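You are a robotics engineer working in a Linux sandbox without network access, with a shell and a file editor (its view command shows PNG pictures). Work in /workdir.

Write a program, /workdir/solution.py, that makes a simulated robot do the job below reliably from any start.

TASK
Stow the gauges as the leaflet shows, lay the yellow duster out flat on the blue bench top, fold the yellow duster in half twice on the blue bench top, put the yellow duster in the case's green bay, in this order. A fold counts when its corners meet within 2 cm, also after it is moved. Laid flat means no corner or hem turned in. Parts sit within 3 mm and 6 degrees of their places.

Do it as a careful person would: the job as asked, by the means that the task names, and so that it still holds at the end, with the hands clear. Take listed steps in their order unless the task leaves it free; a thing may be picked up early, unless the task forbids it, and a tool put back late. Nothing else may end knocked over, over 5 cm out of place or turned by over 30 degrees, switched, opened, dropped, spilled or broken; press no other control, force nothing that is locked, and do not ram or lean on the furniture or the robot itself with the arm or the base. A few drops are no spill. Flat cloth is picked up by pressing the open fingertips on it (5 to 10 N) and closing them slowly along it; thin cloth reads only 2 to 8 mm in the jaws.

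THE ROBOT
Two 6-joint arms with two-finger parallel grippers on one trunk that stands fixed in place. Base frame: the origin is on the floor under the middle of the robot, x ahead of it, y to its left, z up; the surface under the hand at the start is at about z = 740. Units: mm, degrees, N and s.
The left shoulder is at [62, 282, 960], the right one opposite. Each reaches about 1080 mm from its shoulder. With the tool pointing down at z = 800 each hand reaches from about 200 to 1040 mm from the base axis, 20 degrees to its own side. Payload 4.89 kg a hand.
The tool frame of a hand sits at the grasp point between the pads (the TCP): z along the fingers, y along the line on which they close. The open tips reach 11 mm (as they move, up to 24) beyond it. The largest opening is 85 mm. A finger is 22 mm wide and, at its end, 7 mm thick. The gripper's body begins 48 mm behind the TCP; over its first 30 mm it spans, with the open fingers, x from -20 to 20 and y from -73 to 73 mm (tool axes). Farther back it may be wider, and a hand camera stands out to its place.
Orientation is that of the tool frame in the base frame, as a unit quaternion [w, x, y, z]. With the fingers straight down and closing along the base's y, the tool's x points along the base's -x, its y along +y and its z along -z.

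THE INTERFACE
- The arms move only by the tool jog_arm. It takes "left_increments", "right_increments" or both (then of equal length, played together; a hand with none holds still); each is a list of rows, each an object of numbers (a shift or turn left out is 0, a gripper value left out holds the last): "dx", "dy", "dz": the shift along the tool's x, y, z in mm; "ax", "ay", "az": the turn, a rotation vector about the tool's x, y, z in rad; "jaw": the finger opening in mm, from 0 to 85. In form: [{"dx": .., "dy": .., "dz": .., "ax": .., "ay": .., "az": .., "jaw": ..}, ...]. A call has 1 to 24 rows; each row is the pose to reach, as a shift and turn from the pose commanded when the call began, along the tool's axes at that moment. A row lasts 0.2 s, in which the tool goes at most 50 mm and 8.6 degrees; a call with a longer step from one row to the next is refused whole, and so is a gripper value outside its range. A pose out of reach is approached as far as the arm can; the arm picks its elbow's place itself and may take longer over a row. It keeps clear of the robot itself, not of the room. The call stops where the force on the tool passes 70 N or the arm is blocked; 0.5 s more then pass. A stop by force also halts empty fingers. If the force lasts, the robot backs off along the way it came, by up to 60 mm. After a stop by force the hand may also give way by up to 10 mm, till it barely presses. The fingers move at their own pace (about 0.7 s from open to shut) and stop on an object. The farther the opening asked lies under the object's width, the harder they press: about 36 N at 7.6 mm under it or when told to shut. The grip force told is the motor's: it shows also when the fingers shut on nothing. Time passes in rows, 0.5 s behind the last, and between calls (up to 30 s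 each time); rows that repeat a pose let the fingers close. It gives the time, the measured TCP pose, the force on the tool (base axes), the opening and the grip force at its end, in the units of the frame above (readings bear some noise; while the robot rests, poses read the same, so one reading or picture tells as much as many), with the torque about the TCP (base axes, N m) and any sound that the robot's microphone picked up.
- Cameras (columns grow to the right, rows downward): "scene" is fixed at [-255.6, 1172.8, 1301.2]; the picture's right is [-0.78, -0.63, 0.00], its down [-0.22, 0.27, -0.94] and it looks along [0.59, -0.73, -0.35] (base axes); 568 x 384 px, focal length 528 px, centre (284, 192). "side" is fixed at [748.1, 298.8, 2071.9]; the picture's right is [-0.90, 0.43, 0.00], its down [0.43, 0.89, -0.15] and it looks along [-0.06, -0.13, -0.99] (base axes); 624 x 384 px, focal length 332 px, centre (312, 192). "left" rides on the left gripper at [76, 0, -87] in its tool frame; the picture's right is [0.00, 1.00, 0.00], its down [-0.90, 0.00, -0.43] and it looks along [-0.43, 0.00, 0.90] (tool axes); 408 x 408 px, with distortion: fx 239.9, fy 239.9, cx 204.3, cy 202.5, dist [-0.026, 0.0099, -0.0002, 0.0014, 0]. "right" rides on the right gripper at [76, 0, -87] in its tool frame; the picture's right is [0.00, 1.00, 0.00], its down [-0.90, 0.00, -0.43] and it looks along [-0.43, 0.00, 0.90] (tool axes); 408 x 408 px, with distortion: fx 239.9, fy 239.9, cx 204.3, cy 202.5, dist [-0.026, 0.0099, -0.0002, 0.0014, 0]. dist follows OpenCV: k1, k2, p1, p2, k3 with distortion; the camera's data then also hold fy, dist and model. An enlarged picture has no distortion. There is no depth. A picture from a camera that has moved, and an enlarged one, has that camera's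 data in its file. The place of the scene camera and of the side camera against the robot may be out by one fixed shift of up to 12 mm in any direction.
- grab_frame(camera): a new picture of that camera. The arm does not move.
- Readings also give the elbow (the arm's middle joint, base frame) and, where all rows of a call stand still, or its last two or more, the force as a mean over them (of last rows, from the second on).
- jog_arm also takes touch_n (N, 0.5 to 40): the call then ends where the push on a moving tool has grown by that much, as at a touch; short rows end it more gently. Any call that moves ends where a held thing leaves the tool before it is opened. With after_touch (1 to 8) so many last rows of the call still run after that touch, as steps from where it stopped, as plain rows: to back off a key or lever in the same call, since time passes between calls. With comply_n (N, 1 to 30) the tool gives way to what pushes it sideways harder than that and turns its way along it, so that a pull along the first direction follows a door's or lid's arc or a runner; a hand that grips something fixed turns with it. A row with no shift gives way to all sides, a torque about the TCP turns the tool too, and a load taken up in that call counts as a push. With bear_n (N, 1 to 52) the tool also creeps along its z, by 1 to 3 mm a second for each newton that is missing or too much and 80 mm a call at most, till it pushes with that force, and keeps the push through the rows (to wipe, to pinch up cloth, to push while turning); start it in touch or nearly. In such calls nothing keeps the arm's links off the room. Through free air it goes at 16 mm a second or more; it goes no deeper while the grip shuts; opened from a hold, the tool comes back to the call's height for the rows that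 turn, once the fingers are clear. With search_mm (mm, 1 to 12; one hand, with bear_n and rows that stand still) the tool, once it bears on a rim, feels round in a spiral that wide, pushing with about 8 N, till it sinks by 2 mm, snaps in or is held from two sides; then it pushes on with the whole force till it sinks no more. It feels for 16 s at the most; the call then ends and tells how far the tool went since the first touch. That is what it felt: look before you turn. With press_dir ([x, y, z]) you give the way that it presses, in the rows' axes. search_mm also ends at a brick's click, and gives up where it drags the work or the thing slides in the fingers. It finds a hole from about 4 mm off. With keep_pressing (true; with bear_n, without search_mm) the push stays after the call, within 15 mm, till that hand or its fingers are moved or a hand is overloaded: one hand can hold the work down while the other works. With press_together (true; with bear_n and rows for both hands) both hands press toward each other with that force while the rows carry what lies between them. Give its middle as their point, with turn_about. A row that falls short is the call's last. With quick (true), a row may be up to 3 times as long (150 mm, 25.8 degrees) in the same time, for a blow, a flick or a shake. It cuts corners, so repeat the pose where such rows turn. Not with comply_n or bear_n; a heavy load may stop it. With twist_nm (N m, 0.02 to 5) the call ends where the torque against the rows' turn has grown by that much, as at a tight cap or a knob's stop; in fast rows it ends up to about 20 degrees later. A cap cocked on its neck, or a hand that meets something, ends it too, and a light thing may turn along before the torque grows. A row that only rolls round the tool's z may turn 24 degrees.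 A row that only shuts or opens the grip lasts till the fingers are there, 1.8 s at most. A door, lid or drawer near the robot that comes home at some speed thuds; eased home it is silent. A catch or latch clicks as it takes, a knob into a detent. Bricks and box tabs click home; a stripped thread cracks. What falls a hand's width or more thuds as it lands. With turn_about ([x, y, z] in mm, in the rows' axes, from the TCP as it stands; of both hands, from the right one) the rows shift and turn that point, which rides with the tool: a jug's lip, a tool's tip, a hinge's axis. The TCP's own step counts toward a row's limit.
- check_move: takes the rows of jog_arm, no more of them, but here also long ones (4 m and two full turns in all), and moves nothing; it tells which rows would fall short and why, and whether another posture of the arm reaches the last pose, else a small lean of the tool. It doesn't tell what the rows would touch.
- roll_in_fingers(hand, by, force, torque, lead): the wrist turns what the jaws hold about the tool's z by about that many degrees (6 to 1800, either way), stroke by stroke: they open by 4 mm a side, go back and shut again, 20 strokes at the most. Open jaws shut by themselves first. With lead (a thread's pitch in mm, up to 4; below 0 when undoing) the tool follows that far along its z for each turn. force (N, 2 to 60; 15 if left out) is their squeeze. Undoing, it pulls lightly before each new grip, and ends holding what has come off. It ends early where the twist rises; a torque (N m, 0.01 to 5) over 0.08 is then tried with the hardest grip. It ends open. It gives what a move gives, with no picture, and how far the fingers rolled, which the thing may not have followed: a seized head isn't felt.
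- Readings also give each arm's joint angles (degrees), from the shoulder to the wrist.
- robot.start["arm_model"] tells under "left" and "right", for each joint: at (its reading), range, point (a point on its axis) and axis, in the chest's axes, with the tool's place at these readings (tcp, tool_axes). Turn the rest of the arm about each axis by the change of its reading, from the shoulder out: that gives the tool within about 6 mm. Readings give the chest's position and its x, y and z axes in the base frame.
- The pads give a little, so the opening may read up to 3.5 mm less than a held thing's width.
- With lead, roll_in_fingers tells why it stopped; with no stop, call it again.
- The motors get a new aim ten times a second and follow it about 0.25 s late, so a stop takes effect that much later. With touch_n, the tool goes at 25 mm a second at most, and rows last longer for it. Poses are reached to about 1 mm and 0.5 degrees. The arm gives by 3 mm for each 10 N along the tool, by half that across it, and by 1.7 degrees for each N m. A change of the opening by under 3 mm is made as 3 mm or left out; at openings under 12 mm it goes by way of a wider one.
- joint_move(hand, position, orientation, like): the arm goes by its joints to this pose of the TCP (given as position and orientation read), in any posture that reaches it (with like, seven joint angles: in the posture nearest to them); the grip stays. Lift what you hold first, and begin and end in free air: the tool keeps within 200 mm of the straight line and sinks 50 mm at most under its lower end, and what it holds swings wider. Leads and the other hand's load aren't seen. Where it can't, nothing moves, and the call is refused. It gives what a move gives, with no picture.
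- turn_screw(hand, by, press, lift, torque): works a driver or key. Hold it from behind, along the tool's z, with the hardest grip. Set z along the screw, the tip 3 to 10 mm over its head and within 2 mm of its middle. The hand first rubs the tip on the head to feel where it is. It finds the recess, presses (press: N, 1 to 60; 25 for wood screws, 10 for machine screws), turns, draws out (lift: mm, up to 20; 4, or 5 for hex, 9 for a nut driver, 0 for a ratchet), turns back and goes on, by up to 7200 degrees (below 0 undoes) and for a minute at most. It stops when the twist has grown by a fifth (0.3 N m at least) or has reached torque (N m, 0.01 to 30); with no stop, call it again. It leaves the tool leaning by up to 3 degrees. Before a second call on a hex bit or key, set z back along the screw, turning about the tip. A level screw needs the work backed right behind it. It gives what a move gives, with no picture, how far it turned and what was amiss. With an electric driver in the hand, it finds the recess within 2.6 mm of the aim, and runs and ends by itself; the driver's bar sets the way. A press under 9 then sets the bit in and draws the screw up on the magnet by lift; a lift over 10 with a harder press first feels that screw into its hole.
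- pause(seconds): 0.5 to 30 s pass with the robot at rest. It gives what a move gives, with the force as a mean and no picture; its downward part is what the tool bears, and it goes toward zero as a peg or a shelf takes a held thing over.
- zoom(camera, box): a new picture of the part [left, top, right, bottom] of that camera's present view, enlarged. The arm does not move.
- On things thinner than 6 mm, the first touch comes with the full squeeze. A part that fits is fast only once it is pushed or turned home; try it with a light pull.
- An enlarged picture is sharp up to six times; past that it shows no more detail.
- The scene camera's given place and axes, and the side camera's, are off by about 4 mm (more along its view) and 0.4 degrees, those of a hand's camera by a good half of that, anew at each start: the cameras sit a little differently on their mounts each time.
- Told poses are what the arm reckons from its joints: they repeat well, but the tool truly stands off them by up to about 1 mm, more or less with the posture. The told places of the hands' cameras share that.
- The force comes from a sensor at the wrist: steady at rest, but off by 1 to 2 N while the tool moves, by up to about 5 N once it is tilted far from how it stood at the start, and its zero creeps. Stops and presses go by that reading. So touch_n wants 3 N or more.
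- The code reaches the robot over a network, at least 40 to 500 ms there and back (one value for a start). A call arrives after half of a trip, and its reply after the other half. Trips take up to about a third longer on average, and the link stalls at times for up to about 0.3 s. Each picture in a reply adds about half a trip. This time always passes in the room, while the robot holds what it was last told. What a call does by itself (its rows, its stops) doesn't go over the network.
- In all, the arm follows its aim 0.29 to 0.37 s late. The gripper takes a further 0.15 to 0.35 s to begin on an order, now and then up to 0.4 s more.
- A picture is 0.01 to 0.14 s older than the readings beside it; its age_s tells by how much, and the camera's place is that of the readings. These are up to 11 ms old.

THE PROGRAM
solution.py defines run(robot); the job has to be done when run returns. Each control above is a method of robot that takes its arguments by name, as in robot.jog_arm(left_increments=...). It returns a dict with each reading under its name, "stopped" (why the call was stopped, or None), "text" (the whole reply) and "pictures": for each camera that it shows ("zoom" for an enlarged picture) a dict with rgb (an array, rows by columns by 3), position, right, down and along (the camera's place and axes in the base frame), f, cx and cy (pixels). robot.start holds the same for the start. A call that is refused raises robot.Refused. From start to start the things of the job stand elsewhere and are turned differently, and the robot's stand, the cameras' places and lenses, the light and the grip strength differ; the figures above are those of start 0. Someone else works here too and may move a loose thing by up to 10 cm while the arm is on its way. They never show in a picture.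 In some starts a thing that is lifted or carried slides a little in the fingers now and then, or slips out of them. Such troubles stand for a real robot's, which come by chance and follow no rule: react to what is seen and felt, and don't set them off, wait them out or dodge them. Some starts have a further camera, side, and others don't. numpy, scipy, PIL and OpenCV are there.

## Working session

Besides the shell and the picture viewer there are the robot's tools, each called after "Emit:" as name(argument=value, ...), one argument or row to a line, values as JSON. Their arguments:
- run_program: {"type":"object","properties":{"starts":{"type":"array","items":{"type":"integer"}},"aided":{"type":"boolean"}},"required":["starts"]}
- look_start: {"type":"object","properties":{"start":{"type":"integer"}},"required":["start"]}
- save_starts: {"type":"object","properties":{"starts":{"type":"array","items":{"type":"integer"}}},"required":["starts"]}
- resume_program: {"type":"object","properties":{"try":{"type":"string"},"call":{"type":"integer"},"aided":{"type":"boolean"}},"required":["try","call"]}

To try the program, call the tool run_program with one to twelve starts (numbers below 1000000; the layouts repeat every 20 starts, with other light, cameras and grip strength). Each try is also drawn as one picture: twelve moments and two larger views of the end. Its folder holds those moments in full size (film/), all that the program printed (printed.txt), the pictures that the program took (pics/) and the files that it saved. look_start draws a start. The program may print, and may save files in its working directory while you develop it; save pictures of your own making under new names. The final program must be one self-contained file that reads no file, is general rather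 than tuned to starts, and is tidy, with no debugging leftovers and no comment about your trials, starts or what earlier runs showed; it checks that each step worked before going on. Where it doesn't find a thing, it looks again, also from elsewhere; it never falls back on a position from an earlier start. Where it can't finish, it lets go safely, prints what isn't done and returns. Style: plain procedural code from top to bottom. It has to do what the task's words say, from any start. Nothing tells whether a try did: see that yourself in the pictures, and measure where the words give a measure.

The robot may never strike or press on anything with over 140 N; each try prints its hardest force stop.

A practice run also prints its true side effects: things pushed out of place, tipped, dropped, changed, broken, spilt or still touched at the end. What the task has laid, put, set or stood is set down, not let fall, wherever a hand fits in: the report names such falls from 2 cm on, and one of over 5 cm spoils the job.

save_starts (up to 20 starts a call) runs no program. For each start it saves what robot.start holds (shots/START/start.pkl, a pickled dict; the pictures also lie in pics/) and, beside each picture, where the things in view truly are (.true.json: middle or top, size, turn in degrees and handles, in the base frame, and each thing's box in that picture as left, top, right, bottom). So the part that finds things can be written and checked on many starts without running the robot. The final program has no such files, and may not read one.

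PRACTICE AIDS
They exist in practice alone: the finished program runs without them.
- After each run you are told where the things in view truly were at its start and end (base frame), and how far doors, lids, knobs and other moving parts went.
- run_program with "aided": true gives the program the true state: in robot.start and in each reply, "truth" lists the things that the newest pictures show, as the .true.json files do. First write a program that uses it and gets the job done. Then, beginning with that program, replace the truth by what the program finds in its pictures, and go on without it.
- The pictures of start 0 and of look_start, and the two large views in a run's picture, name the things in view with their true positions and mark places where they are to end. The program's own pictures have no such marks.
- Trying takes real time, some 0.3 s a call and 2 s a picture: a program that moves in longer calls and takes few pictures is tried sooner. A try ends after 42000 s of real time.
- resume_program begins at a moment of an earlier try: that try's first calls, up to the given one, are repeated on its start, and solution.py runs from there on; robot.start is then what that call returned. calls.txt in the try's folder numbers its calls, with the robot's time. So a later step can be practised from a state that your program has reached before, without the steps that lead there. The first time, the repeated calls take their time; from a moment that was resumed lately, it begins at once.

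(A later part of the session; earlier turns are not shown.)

View /workdir/v/a.png

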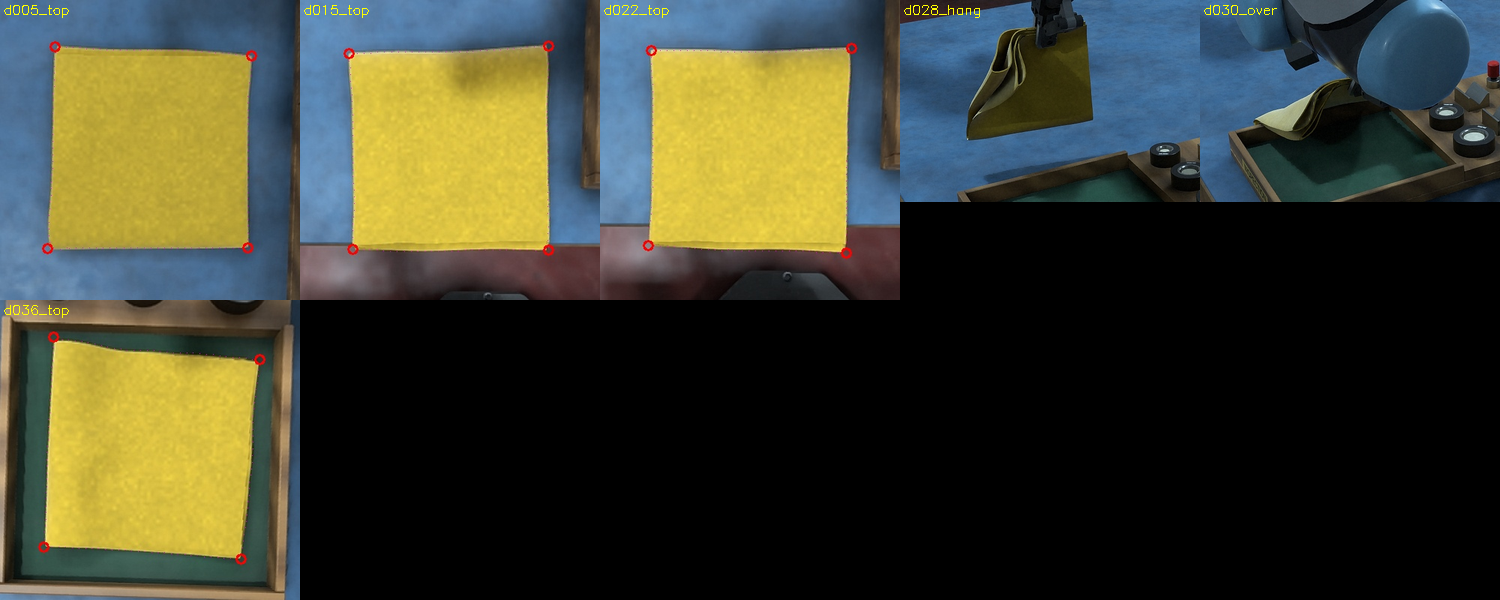

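```bash
cd /workdir && wc -l src/*.py dev/*.py && cat src/10_base.py src/20_fit.py
```

```text
  207 src/10_base.py
  110 src/20_fit.py
   83 src/30_things.py
  209 src/40_survey.py
  326 src/50_gauges.py
   90 src/60_outline.py
   85 src/70_spread.py
  155 src/80_fold.py
    6 dev/c1.py
  193 dev/c_lib.py
   31 dev/collect.py
   64 dev/dbg.py
   10 dev/heaps.py
   32 dev/lib0.py
   23 dev/mont.py
    5 dev/r_g.py
    4 dev/res.py
   17 dev/sheet.py
   15 dev/t1.py
   11 dev/t2.py
   47 dev/t3.py
   35 dev/t4.py
   22 dev/t5.py
   25 dev/t6.py
    7 dev/t7.py
   14 dev/t8.py
   23 dev/util.py
 1849 total
"""Stows the gauges in their case, spreads and folds the duster, and lays it in the case's bay."""
from types import SimpleNamespace

import cv2
import numpy as np
from scipy import ndimage
from scipy.optimize import least_squares
from scipy.spatial.transform import Rotation

BENCH = 740.0
HANDS = ("left", "right")
ARM_BASE = {"left": np.array([60.0, 420.0]), "right": np.array([60.0, -420.0])}
CAMERA_AT = np.array([76.0, 0.0, -87.0])
CAMERA_AXES = np.array([[0.0, 1.0, 0.0], [-0.9035, 0.0, -0.4286], [-0.4286, 0.0, 0.9035]])
UP = np.array([0.0, 0.0, 1.0])


class Stuck(Exception):
    """A step of the job cannot be finished."""


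# ---------------------------------------------------------------- geometry

def spin(axis, degrees):
    return Rotation.from_rotvec(np.radians(degrees) * np.asarray(axis, float)).as_matrix()


def downward(yaw=0.0, pitch=0.0, roll=0.0):
    """Tool axes with the fingers down; positive pitch swings the tips toward the camera's side."""
    return spin(UP, yaw) @ spin([0, 1, 0], pitch) @ spin([1, 0, 0], roll) @ np.diag([-1.0, 1.0, -1.0])


def heading(degrees):
    return np.array([np.cos(np.radians(degrees)), np.sin(np.radians(degrees))])


def bearing(vector):
    return float(np.degrees(np.arctan2(vector[1], vector[0])))


def wrap(degrees, period=360.0):
    return (degrees + period / 2) % period - period / 2


def at_height(xy, z):
    return np.array([xy[0], xy[1], z], float)


def length(vector):
    return float(np.linalg.norm(vector))


def unit(vector):
    return np.asarray(vector, float) / max(length(vector), 1e-9)


def angle_between(turn, other_turn):
    return float(np.degrees(Rotation.from_matrix(turn.T @ other_turn).magnitude()))


def tip_reach(opening):
    """How far the fingertips stand beyond the TCP at this opening."""
    return np.sqrt(57.0 ** 2 - (opening / 2 - 6.0) ** 2) - 32.8


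# ---------------------------------------------------------------- moving

def position(rig, hand):
    return np.array(rig.reading[hand + "_position"], float)


def axes(rig, hand):
    w, x, y, z = rig.reading[hand + "_orientation"]
    return Rotation.from_quat([x, y, z, w]).as_matrix()


def opening(rig, hand):
    return rig.reading[hand + "_grip_width"]


def jog(rig, poses, **options):
    """Plays up to 24 poses (place, axes, jaw or None) a hand; tells why the call stopped, if it did."""
    arguments = {}
    for hand, series in poses.items():
        origin, frame = position(rig, hand), axes(rig, hand)
        rows = []
        for place, turn, jaw in series:
            values = np.r_[frame.T @ (place - origin), Rotation.from_matrix(frame.T @ turn).as_rotvec()]
            row = dict(zip(("dx", "dy", "dz", "ax", "ay", "az"), map(float, values)))
            if jaw is not None:
                row["jaw"] = float(np.clip(jaw, 0, 85))
            rows.append(row)
        arguments[hand + "_increments"] = rows
    rig.reading = rig.robot.jog_arm(**arguments, **options)
    return rig.reading["stopped"]


def follow(rig, routes, step=42.0, **options):
    """Leads the hands together through equally many waypoints (place, axes, jaw or None)."""
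    poses = {hand: [] for hand in routes}
    last = {hand: (position(rig, hand), axes(rig, hand)) for hand in routes}
    for waypoints in zip(*routes.values()):
        legs = {hand: (place - last[hand][0], Rotation.from_matrix(last[hand][1].T @ turn).as_rotvec())
                for hand, (place, turn, _) in zip(routes, waypoints)}
        count = max(int(np.ceil(max(length(shift) / step, np.degrees(length(twist)) / 7.5, 1)))
                    for shift, twist in legs.values())
        for hand, (place, turn, jaw) in zip(routes, waypoints):
            shift, twist = legs[hand]
            for share in np.arange(1, count + 1) / count:
                poses[hand].append((last[hand][0] + share * shift,
                                    last[hand][1] @ Rotation.from_rotvec(share * twist).as_matrix(), jaw))
            last[hand] = (place, turn)
    for first in range(0, len(next(iter(poses.values()))), 24):
        part = {hand: series[first:first + 24] for hand, series in poses.items()}
        if jog(rig, part, **options):
            return rig.reading["stopped"]
        if any(length(position(rig, hand) - series[-1][0]) > 14 or angle_between(axes(rig, hand), series[-1][1]) > 6
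               for hand, series in part.items()):
            return "fell short"
    return None


def move(rig, hand, place, turn=None, jaw=None, step=42.0, **options):
    turn = axes(rig, hand) if turn is None else turn
    return follow(rig, {hand: [(np.asarray(place, float), turn, jaw)]}, step, **options)


def set_jaws(rig, hands, jaw):
    return jog(rig, {hand: [(position(rig, hand), axes(rig, hand), jaw)] for hand in hands})


def settle(rig, hand, place, turn):
    """Brings the hand to the pose as closely as it will go."""
    for _ in range(3):
        if length(position(rig, hand) - place) < 0.4 and angle_between(axes(rig, hand), turn) < 0.3:
            break
        jog(rig, {hand: [(place, turn, None)] * 2})


def lift(rig, hands, z):
    """Takes those of the hands that are lower straight up to z."""
    routes = {hand: [(at_height(position(rig, hand), z), axes(rig, hand), None)]
              for hand in hands if position(rig, hand)[2] < z - 8}
    if routes:
        follow(rig, routes)


def other(hand):
    return HANDS[hand == "left"]


def park(rig, hand):
    """Takes a hand up and back to its own side."""
    place = np.array([470.0, 1.1 * ARM_BASE[hand][1], 1040.0])
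    if length(position(rig, hand) - place) > 15:
        above = at_height(position(rig, hand), max(position(rig, hand)[2], 960.0))
        follow(rig, {hand: [(above, axes(rig, hand), None), (place, downward(), None)]})


def stretch(hand, place, turn):
    """How far the arm has to reach for the pose, as a share of its length."""
    wrist = place - 242.0 * turn[:, 2]
    outward = wrist[:2] - ARM_BASE[hand]
    radial = np.sqrt(max(length(outward) ** 2 - 133.0 ** 2, 0.0))
    lean = np.arctan2(-turn[:2, 2] @ unit(outward), -turn[2, 2])
    return float(np.hypot(radial - 100.0 * np.cos(lean), wrist[2] + 100.0 * np.sin(lean) - 960.0) / 817.0)


# ---------------------------------------------------------------- pictures

def corrected(picture, fix):
    """The picture with its camera shifted and turned by fix, given in the camera's own axes."""
    frame = np.array([picture["right"], picture["down"], picture["along"]], float).T
    right, down, along = (frame @ Rotation.from_rotvec(np.radians(fix[3:])).as_matrix()).T
    return dict(picture, position=np.asarray(picture["position"]) + frame @ fix[:3],
                right=right, down=down, along=along)


def project(picture, points):
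    rays = np.asarray(points, float) - picture["position"]
    depth = np.maximum(rays @ picture["along"], 1.0)
    x, y = rays @ picture["right"] / depth, rays @ picture["down"] / depth
    if picture.get("dist") is not None:
        k1, k2, p1, p2, k3 = picture["dist"]
        r2 = np.minimum(x * x + y * y, 3.0)
        scale = 1 + k1 * r2 + k2 * r2 ** 2 + k3 * r2 ** 3
        x, y = (x * scale + 2 * p1 * x * y + p2 * (r2 + 2 * x * x),
                y * scale + p1 * (r2 + 2 * y * y) + 2 * p2 * x * y)
    return np.stack([picture["cx"] + picture["f"] * x, picture["cy"] + picture.get("fy", picture["f"]) * y], -1) - 0.5


def take_frame(rig, hand):
    return corrected(rig.robot.grab_frame(camera=hand)["pictures"][hand], rig.camera_fix[hand])


def take_closeup(rig, hand, point, radius):
    """An enlarged picture of what lies within radius of the point."""
    lens = rig.lenses[hand]
    size = lens["rgb"].shape[0]
    x, y, depth = CAMERA_AXES @ (axes(rig, hand).T @ (point - position(rig, hand)) - CAMERA_AT)
    half = int(np.clip(lens["f"] * radius / depth, size / 12, size / 2))
    u = int(np.clip(lens["cx"] + lens["f"] * x / depth, half, size - half))
    v = int(np.clip(lens["cy"] + lens["f"] * y / depth, half, size - half))
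    reply = rig.robot.zoom(camera=hand, box=[u - half, v - half, u + half, v + half])
    return corrected(reply["pictures"]["zoom"], rig.camera_fix[hand])


# ---------------------------------------------------------------- fitting edge models
# An outline is an array of rows [x, y, z, tangent x, y, z] in the frame of its thing.

def arc(radius, z, centre=(0.0, 0.0), middle=0.0, half=180.0, spacing=2.0):
    count = max(int(np.radians(2 * half) * radius / spacing), 3)
    angles = np.radians(middle + half * (2 * (np.arange(count) + 0.5) / count - 1))
    cos, sin = np.cos(angles), np.sin(angles)
    return np.stack([centre[0] + radius * cos, centre[1] + radius * sin, z + 0 * cos, -sin, cos, 0 * cos], 1)


def line(start, end, spacing=2.0):
    start, end = np.array(start, float), np.array(end, float)
    count = max(int(length(end - start) / spacing), 2)
    shares = (np.arange(count)[:, None] + 1) / (count + 1)
    return np.hstack([start + shares * (end - start), np.tile(unit(end - start), (count, 1))])


def flanks(radius, low, high, view):
    """The two straight sides of an upright cylinder as seen from the bearing view."""
    return np.vstack([line(at_height(radius * heading(view + side), low),
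                           at_height(radius * heading(view + side), high), 3.0) for side in (-88, 88)])


def placed(outline, pose):
    """The outline in the base frame, for a pose (x, y, yaw) on the bench."""
    turn = spin(UP, pose[2])
    return np.hstack([outline[:, :3] @ turn.T + at_height(pose, BENCH), outline[:, 3:] @ turn.T])


def pixels_and_normals(picture, outline):
    pixels = project(picture, outline[:, :3])
    run = project(picture, outline[:, :3] + 0.1 * outline[:, 3:]) - pixels
    return pixels, np.stack([-run[:, 1], run[:, 0]], 1) / np.maximum(np.hypot(*run.T), 1e-9)[:, None]


def pixels_per_mm(picture, point):
    return picture["f"] / ((point - picture["position"]) @ picture["along"])


def gradients(picture, blur):
    tone = cv2.GaussianBlur(np.log(picture["rgb"].astype(np.float32) + 25.0), (0, 0), blur)
    return cv2.Scharr(tone, cv2.CV_32F, 1, 0) / 32, cv2.Scharr(tone, cv2.CV_32F, 0, 1) / 32


def edge_field(picture, blur=1.1):
    """For each pixel, the doubled direction of the edge there; its size goes to one on a clear edge."""
    gx, gy = gradients(picture, blur)
    xx, yy, xy = (gx * gx).sum(2), (gy * gy).sum(2), (gx * gy).sum(2)
    floor = max(6.0 * float(np.median(xx + yy)), (0.035 / blur) ** 2)
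    return np.stack([xx - yy, 2 * xy], 2) / (xx + yy + floor)[..., None]


def match(picture, field, outline, shifts=np.zeros((1, 3))):
    """How well the outline lies on edges, from -1 to 1, for each of the shifts."""
    _, normals = pixels_and_normals(picture, outline)
    doubled = np.stack([normals[:, 0] ** 2 - normals[:, 1] ** 2, 2 * normals[:, 0] * normals[:, 1]], 1)
    pixels = project(picture, outline[None, :, :3] + shifts[:, None])
    found = cv2.remap(field, pixels.astype(np.float32), None, cv2.INTER_LINEAR)
    return (found * doubled).sum(2).mean(1)


def search(picture, field, outline_of, centre, span, spacing, yaws):
    """The best (score, pose) on a grid round the centre; outline_of(pose) gives the outline."""
    steps = np.arange(-span, span + 1e-6, spacing)
    shifts = np.stack(np.meshgrid(steps, steps, 0.0), -1).reshape(-1, 3)
    best = (-1.0, None)
    for yaw in yaws:
        scores = match(picture, field, outline_of(np.r_[centre[:2], yaw]), shifts)
        if scores.max() > best[0]:
            best = (float(scores.max()), np.r_[centre[:2] + shifts[scores.argmax(), :2], yaw])
    return best


def nearest_edges(picture, slopes, outline, reach):
    """For each point of the outline: the edge pixel across it within reach, the normal, and a weight."""
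    pixels, normals = pixels_and_normals(picture, outline)
    offsets = np.linspace(-reach, reach, 21)
    probes = (pixels[:, None] + offsets[None, :, None] * normals[:, None]).astype(np.float32)
    gx, gy = (cv2.remap(slope, probes, None, cv2.INTER_CUBIC) for slope in slopes)
    strength = np.linalg.norm(gx * normals[:, None, :1] + gy * normals[:, None, 1:], axis=2)
    inner = strength[:, 1:-1]
    peaks = inner * (inner > strength[:, :-2]) * (inner >= strength[:, 2:])
    rows, best = np.arange(len(pixels)), (peaks * np.exp(-(offsets[1:-1] / reach) ** 2)).argmax(1)
    before, top, after = (strength[rows, best + k] for k in (0, 1, 2))
    between = np.clip(0.5 * (before - after) / np.minimum(before - 2 * top + after, -1e-6), -0.5, 0.5)
    across = offsets[best + 1] + between * (offsets[1] - offsets[0])
    return pixels + across[:, None] * normals, normals, np.clip((peaks[rows, best] - 0.01) / 0.05, 0, 1)


def refine(pictures, views_of, values, reaches=(4.0, 2.5, 1.5), stiffness=0.02):
    """Adjusts values till the (picture, outline) pairs of views_of(values) lie on their edges.

    Gives the values and the share of the outline that then lies within a pixel of an edge."""
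    values = start = np.array(values, float)
    slopes = [gradients(picture, 0.8) for picture in pictures]
    for reach in reaches:
        targets = [nearest_edges(picture, slope, outline, reach)
                   for (picture, outline), slope in zip(views_of(values), slopes)]

        def misses(trial):
            return np.concatenate([((project(picture, outline[:, :3]) - edges) * normals).sum(1)
                                   for (picture, outline), (edges, normals, _) in zip(views_of(trial), targets)])

        weights = np.concatenate([weight for _, _, weight in targets])
        values = values + least_squares(
            lambda change: np.r_[misses(values + change) * weights, stiffness * (values + change - start)],
            np.zeros(len(values)), loss="cauchy", f_scale=reach / 4, max_nfev=15).x
    return values, float(np.mean((np.abs(misses(values)) < 1.0) * (weights > 0.1)))
```

```bash
cd /workdir && cat src/30_things.py src/40_survey.py
```

```text
# ---------------------------------------------------------------- the things of the job
# The case's frame: origin on the bench under its middle, x toward the pockets, y to the left.

DECK = 22.0
CASE_HALF = np.array([170.0, 100.0])
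BAY_MIDDLE = np.array([-71.5, 0.0])
BAY_FLOOR = 10.0


def gauge(shape, radius, height, grip, tips, seats, foot):
    """grip: width in the jaws; tips: their height on it; foot: height of its underside when stowed."""
    return SimpleNamespace(shape=shape, radius=radius, height=height, grip=grip, tips=tips, seats=seats, foot=foot)


GAUGES = {
    "small plug": gauge("plug", 8.8, 44.0, 15.0, 25.0, [(147.0, 62.0)], 10.0),
    "middle plug": gauge("plug", 11.8, 44.0, 15.0, 25.0, [(147.0, 0.0)], 10.0),
    "large plug": gauge("plug", 14.8, 44.0, 15.0, 25.0, [(147.0, -62.0)], 10.0),
    "cylinder square": gauge("cylinder", 9.8, 46.0, 19.6, 22.0, [(101.0, -78.0)], 10.0),
    "vee block": gauge("vee", 22.8, 30.0, 28.0, 15.0, [(101.0, -34.0), (101.0, 34.0)], 10.0),
    "small ring": gauge("ring", 17.0, 16.0, 34.0, 3.5, [(52.0, 64.0)], DECK),
    "middle ring": gauge("ring", 20.0, 16.0, 40.0, 3.5, [(52.0, 4.0)], DECK),
    "large ring": gauge("ring", 23.0, 16.0, 46.0, 3.5, [(52.0, -62.0)], DECK),
}
LEAFLET_STEPS = (("plug",), ("cylinder", "vee"), ("ring",))


def gauge_outline(name, view):
    """The edges of a standing gauge that show from the bearing view, in its own frame."""
    kind = GAUGES[name]
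    radius = kind.radius
    if kind.shape == "ring":
        return np.vstack([arc(radius, 15.3), arc(radius - 7.45, 16.0), arc(radius - 10.0, 15.0, spacing=3.0),
                          arc(radius, 0.3, middle=view, half=55.0)])
    if kind.shape == "plug":
        return np.vstack([arc(6.0, 44.0), arc(7.5, 42.0, middle=view + 180, half=85.0, spacing=1.2),
                          flanks(7.5, 27.0, 42.0, view),
                          arc(radius, 21.2, middle=view, half=120.0 if radius > 10 else 95.0, spacing=1.2)])
    if kind.shape == "cylinder":
        return np.vstack([arc(radius, 45.0, middle=view + 180, half=88.0, spacing=1.0),
                          arc(9.4, 45.7, middle=view, half=80.0), flanks(radius, 4.0, 44.0, view),
                          arc(radius, 0.6, middle=view, half=70.0)])
    edges = []
    for side in (1, -1):
        edges += [line((-18, 14 * side, 30), (18, 14 * side, 30)),
                  line((-18, 11.45 * side, 30), (18, 11.45 * side, 30), 3.0),
                  line((-18, 0.5 * side, 17.4), (18, 0.5 * side, 17.4), 4.0)]
        edges += [line((18 * end, 0.5 * side, 17.4), (18 * end, 11.45 * side, 30), 1.5) for end in (1, -1)]
    return np.vstack(edges)


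def standing_outline(picture, name, pose, foot=0.0):
    view = bearing(picture["position"][:2] - pose[:2]) - pose[2]
    return placed(gauge_outline(name, view) + [0, 0, foot, 0, 0, 0], pose)


def case_outline(filled=()):
    """The deck's edges and those of its seats that are still empty."""
    edges = [line((170, -98, DECK), (170, 98, DECK), 3.0), line((20, -90, DECK), (20, 90, DECK), 4.0)]
    edges += [line((22, side, DECK), (168, side, DECK), 3.0) for side in (-100, 100)]
    for kind in GAUGES.values():
        for seat in kind.seats:
            if seat in filled:
                continue
            if kind.shape == "vee":
                corners = [(seat[0] + 14.4 * a, seat[1] + 18.4 * b, DECK) for a, b in ((1, 1), (1, -1), (-1, -1), (-1, 1))]
                edges += [line(corners[k - 1], corners[k]) for k in range(4)]
            elif kind.shape == "ring":
                edges.append(arc(kind.radius - 10.2, 33.5, seat, spacing=3.0))
            else:
                edges.append(arc(kind.radius + 0.2, DECK, seat))
    return np.vstack(edges)


def on_case(rig, point):
    """A point of the case's frame in the base frame, seen from above."""
    return rig.case[:2] + spin(UP, rig.case[2])[:2, :2] @ np.asarray(point, float)


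def case_corners(rig, margin=0.0):
    return np.array([on_case(rig, (CASE_HALF + margin) * signs) for signs in ((1, 1), (1, -1), (-1, -1), (-1, 1))])


# ---------------------------------------------------------------- views from above

def make_grid(low, high, cell):
    """A raster over the bench; its rows run along x, its columns along y."""
    xs, ys = (np.arange(a, b, cell) for a, b in zip(low, high))
    return SimpleNamespace(low=np.array(low, float), cell=cell, xy=np.stack(np.meshgrid(xs, ys, indexing="ij"), -1))


def cell_of(grid, xy):
    return (np.asarray(xy, float) - grid.low) / grid.cell


def read_grid(grid, values, xy):
    cells = np.round(cell_of(grid, xy)).astype(int)
    return values[np.clip(cells[..., 0], 0, values.shape[0] - 1), np.clip(cells[..., 1], 0, values.shape[1] - 1)]


def polygon_mask(grid, corners):
    mask = np.zeros(grid.xy.shape[:2], np.uint8)
    cv2.fillConvexPoly(mask, cv2.convexHull(np.round(cell_of(grid, corners)[:, ::-1]).astype(np.int32)), 1)
    return mask > 0


def distance_to(grid, mask):
    return np.minimum(cv2.distanceTransform((~mask).astype(np.uint8), cv2.DIST_L2, 5), 1e4) * grid.cell


def largest(mask):
    labels, count = ndimage.label(mask)
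    return labels == 1 + np.bincount(labels[mask] - 1).argmax() if count else mask


def fit_rectangle(points):
    """Middle, sides and the bearing of the first side of the smallest rectangle round the points."""
    middle, sides, angle = cv2.minAreaRect(points.astype(np.float32))
    return np.array(middle), np.array(sides), angle


def from_above(picture, grid, z):
    """The picture laid on the plane at height z, and where that is not hidden by the open hand."""
    points = np.dstack([grid.xy, np.full(grid.xy.shape[:2], z)])
    pixels = project(picture, points).astype(np.float32)
    rays = points - picture["position"]
    depth = np.maximum(rays @ picture["along"], 1.0)
    x, y = rays @ picture["right"] / depth, rays @ picture["down"] / depth
    seen = (pixels.min(2) > 1) & (pixels[..., 0] < picture["rgb"].shape[1] - 2) \
        & (pixels[..., 1] < picture["rgb"].shape[0] - 2) & (np.hypot(x, y) < 1.3) \
        & ((y < 0.11) | ((np.abs(x) < 0.28) & (y < 0.6)))
    return cv2.remap(picture["rgb"], pixels, None, cv2.INTER_LINEAR), seen


def tints(image):
    """How much bluer than red, and how much greener than red, each pixel is."""
    red, green, blue = np.moveaxis(np.log(cv2.GaussianBlur(image, (0, 0), 0.7).astype(np.float32) + 12.0), 2, 0)
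    return blue - red, green - red


def is_yellow(image):
    blueness, greenness = tints(image)
    return (greenness - blueness > 0.55) & (greenness > -0.3) & (blueness < -0.5)


def is_green(image):
    blueness, greenness = tints(image)
    return (greenness > 0.2) & (greenness - blueness > 0.05)


def is_blue(image, seen):
    blueness, greenness = tints(image)
    bluish = seen & (blueness > 0.1) & (blueness - greenness > 0.02) & (greenness > 0.03)
    if not bluish.any():
        return bluish
    return bluish & (blueness > 0.33 * np.median(blueness[bluish])) \
        & (image[..., 2] > 0.3 * np.median(image[..., 2][bluish]))


def map_bench(rig, pictures):
    """Notes where the bench top is, where it is bare, and where the leaflet stands on it."""
    grid = rig.grid
    blue, sightings, yellow = (np.zeros(grid.xy.shape[:2]) for _ in range(3))
    for picture in pictures:
        image, seen = from_above(picture, grid, BENCH)
        blue += is_blue(image, seen)
        yellow += is_yellow(image) & seen
        sightings += seen
    bare = largest(ndimage.binary_opening(blue > 0.4 * np.maximum(sightings, 1), iterations=10))
    if bare.sum() * grid.cell ** 2 < 2e5:
        return False
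    rig.bench = polygon_mask(grid, grid.xy[bare & ~ndimage.binary_erosion(bare)])
    rig.duster_area = ndimage.binary_opening(yellow > 0.4 * np.maximum(sightings, 1), iterations=3)
    rig.covered = rig.bench & ~ndimage.binary_opening(blue > 0, iterations=2) & (yellow == 0) & (sightings > 0)
    return True


def spot_case(rig, pictures):
    """The case's rough pose (x, y, yaw), from its green bay and the wood round it, or None."""
    grid = rig.grid
    green, wood, sightings = (np.zeros(grid.xy.shape[:2]) for _ in range(3))
    for picture in pictures:
        image, seen = from_above(picture, grid, BENCH + DECK)
        blueness, _ = tints(image)
        green += is_green(image) & seen
        wood += (blueness < -0.2) & ~is_yellow(image) & seen
        sightings += seen
    bay = largest(ndimage.binary_opening((green > 0.5 * sightings) & rig.bench, iterations=6))
    if bay.sum() * grid.cell ** 2 < 15000:
        return None
    middle, _, angle = fit_rectangle(grid.xy[bay])
    probes = np.stack(np.meshgrid(np.arange(110.0, 220.0, 10.0), np.arange(-80.0, 81.0, 10.0)), -1).reshape(-1, 2)
    yaw = max((angle + 90.0 * k for k in range(4)), key=lambda turn: read_grid(
        grid, wood > 0.5 * sightings, middle + probes @ spin(UP, turn)[:2, :2].T).mean())
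    return np.r_[middle - BAY_MIDDLE[0] * heading(yaw), wrap(yaw)]


def spot_gauges(rig, picture, grid):
    """Small things on the bench that are less blue than their surroundings."""
    z = BENCH + 25.0
    image, seen = from_above(picture, grid, z)
    eye = picture["position"]
    box = np.array([at_height(corner, top) for corner in case_corners(rig, 3.0) for top in (BENCH, BENCH + 31)])
    case = polygon_mask(grid, eye[:2] + (box[:, :2] - eye[:2]) * ((eye[2] - z) / (eye[2] - box[:, 2:])))
    beneath = eye[:2] + (grid.xy - eye[:2]) * (eye[2] - BENCH) / (eye[2] - z)
    duster = distance_to(grid, distance_to(grid, ndimage.binary_opening(is_yellow(image), iterations=3)) > 30) > 24
    usable = seen & ~case & ~duster & read_grid(rig.grid, rig.open_bench, beneath)
    if not usable.any():
        return []
    blueness, greenness = tints(image)
    filled = np.where(usable, blueness, np.median(blueness[usable]))
    usual = cv2.medianBlur(np.clip(filled * 160, 0, 255).astype(np.uint8), int(45 / grid.cell) * 2 + 1) / 160.0
    odd = usable & (blueness < 0.55 * usual - 0.03)
    odd = ndimage.binary_fill_holes(ndimage.binary_closing(odd, iterations=int(round(3 / grid.cell))))
    labels, count = ndimage.label(ndimage.binary_opening(odd, iterations=int(round(3 / grid.cell))))
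    border = distance_to(grid, ~seen) < 3 * grid.cell
    spots = []
    for label in range(1, count + 1):
        blob = labels == label
        area = blob.sum() * grid.cell ** 2
        if 110 < area < 4500 and np.ptp(grid.xy[blob], axis=0).max() < 95 and not (blob & border).any():
            red = blob & (greenness < -0.6)
            is_red = red.sum() * grid.cell ** 2 > 70
            middle = grid.xy[red if is_red else blob].mean(0)
            height = BENCH + (38.0 if is_red else 16.0 if area > 800 else 30.0)
            middle = eye[:2] + (middle - eye[:2]) * (eye[2] - height) / (eye[2] - z)
            spots.append(SimpleNamespace(xy=middle, red=is_red, name=None, yaw=0.0, misses=0,
                                         slant=length(middle - eye[:2]) / (eye[2] - z)))
    return spots


def merge_spots(spots):
    """One spot for each thing: the one seen most nearly from above."""
    kept = []
    for spot in sorted(spots, key=lambda spot: spot.slant):
        twins = [other for other in kept if length(spot.xy - other.xy) < 27]
        if twins:
            twins[0].red |= spot.red
        else:
            kept.append(spot)
    return kept


def read_survey(rig, pictures):
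    """Finds the bench, the case, the leaflet and the loose things in the pictures; tells whether it did."""
    if not map_bench(rig, pictures):
        return False
    rig.case = spot_case(rig, pictures)
    if rig.case is None:
        return False
    beside_case = rig.covered & ~polygon_mask(rig.grid, case_corners(rig, 15.0))
    rig.leaflet = largest(ndimage.binary_opening(beside_case, iterations=16))
    if rig.leaflet.any():
        rig.leaflet = polygon_mask(rig.grid, rig.grid.xy[beside_case & (distance_to(rig.grid, rig.leaflet) < 12)])
    rig.leaflet_gap = distance_to(rig.grid, rig.leaflet) - distance_to(rig.grid, ~rig.leaflet)
    rig.open_bench = (distance_to(rig.grid, ~rig.bench) > 6) & (rig.leaflet_gap > 4)
    grid = make_grid((280.0, -680.0), (1100.0, 680.0), 1.5)
    rig.loose = merge_spots([spot for picture in pictures for spot in spot_gauges(rig, picture, grid)])
    return True


def survey(rig, shift=0.0):
    """Looks the bench over with both hands' cameras; shift moves the points of view."""
    lift(rig, HANDS, 1040.0)
    pictures = []
    for x, pitch, sides in ((470, 10, (450, -130)), (745, -3, (450, -130)), (745, -3, (130, -430)), (470, 10, (130, -430))):
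        turn = downward(0.0, pitch)
        follow(rig, {hand: [(np.array([x - abs(shift) / 2, y + shift, 1160.0]) - turn @ CAMERA_AT, turn, 85.0)]
                     for hand, y in zip(HANDS, sides)})
        pictures += [take_frame(rig, hand) for hand in HANDS]
    return read_survey(rig, pictures)


def identify(picture, spot):
    """Fits the gauges' outlines round the spot; gives the name and pose of the one that fits, or None."""
    field = edge_field(picture, 1.3)
    best = (0.0, None, None)
    for name, kind in GAUGES.items():
        if (kind.shape == "plug") != spot.red:
            continue
        turns = kind.shape == "vee"
        _, pose = search(picture, field, lambda pose: standing_outline(picture, name, pose), spot.xy, 14.0,
                         1.0 if turns else 0.5, np.arange(0.0, 180.0, 4.0) if turns else [0.0])
        outline = gauge_outline(name, bearing(picture["position"][:2] - pose[:2]) - pose[2])
        pose, _ = refine([picture], lambda x: [(picture, placed(outline, x * [1, 1, turns]))], pose, (3.0, 1.5))
        score = match(picture, field, placed(outline, pose))[0]
        if score > best[0]:
            best = (score, name, pose)
    note("identify", spot.xy, best)
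    return best[1:] if best[0] > 0.62 else None
```

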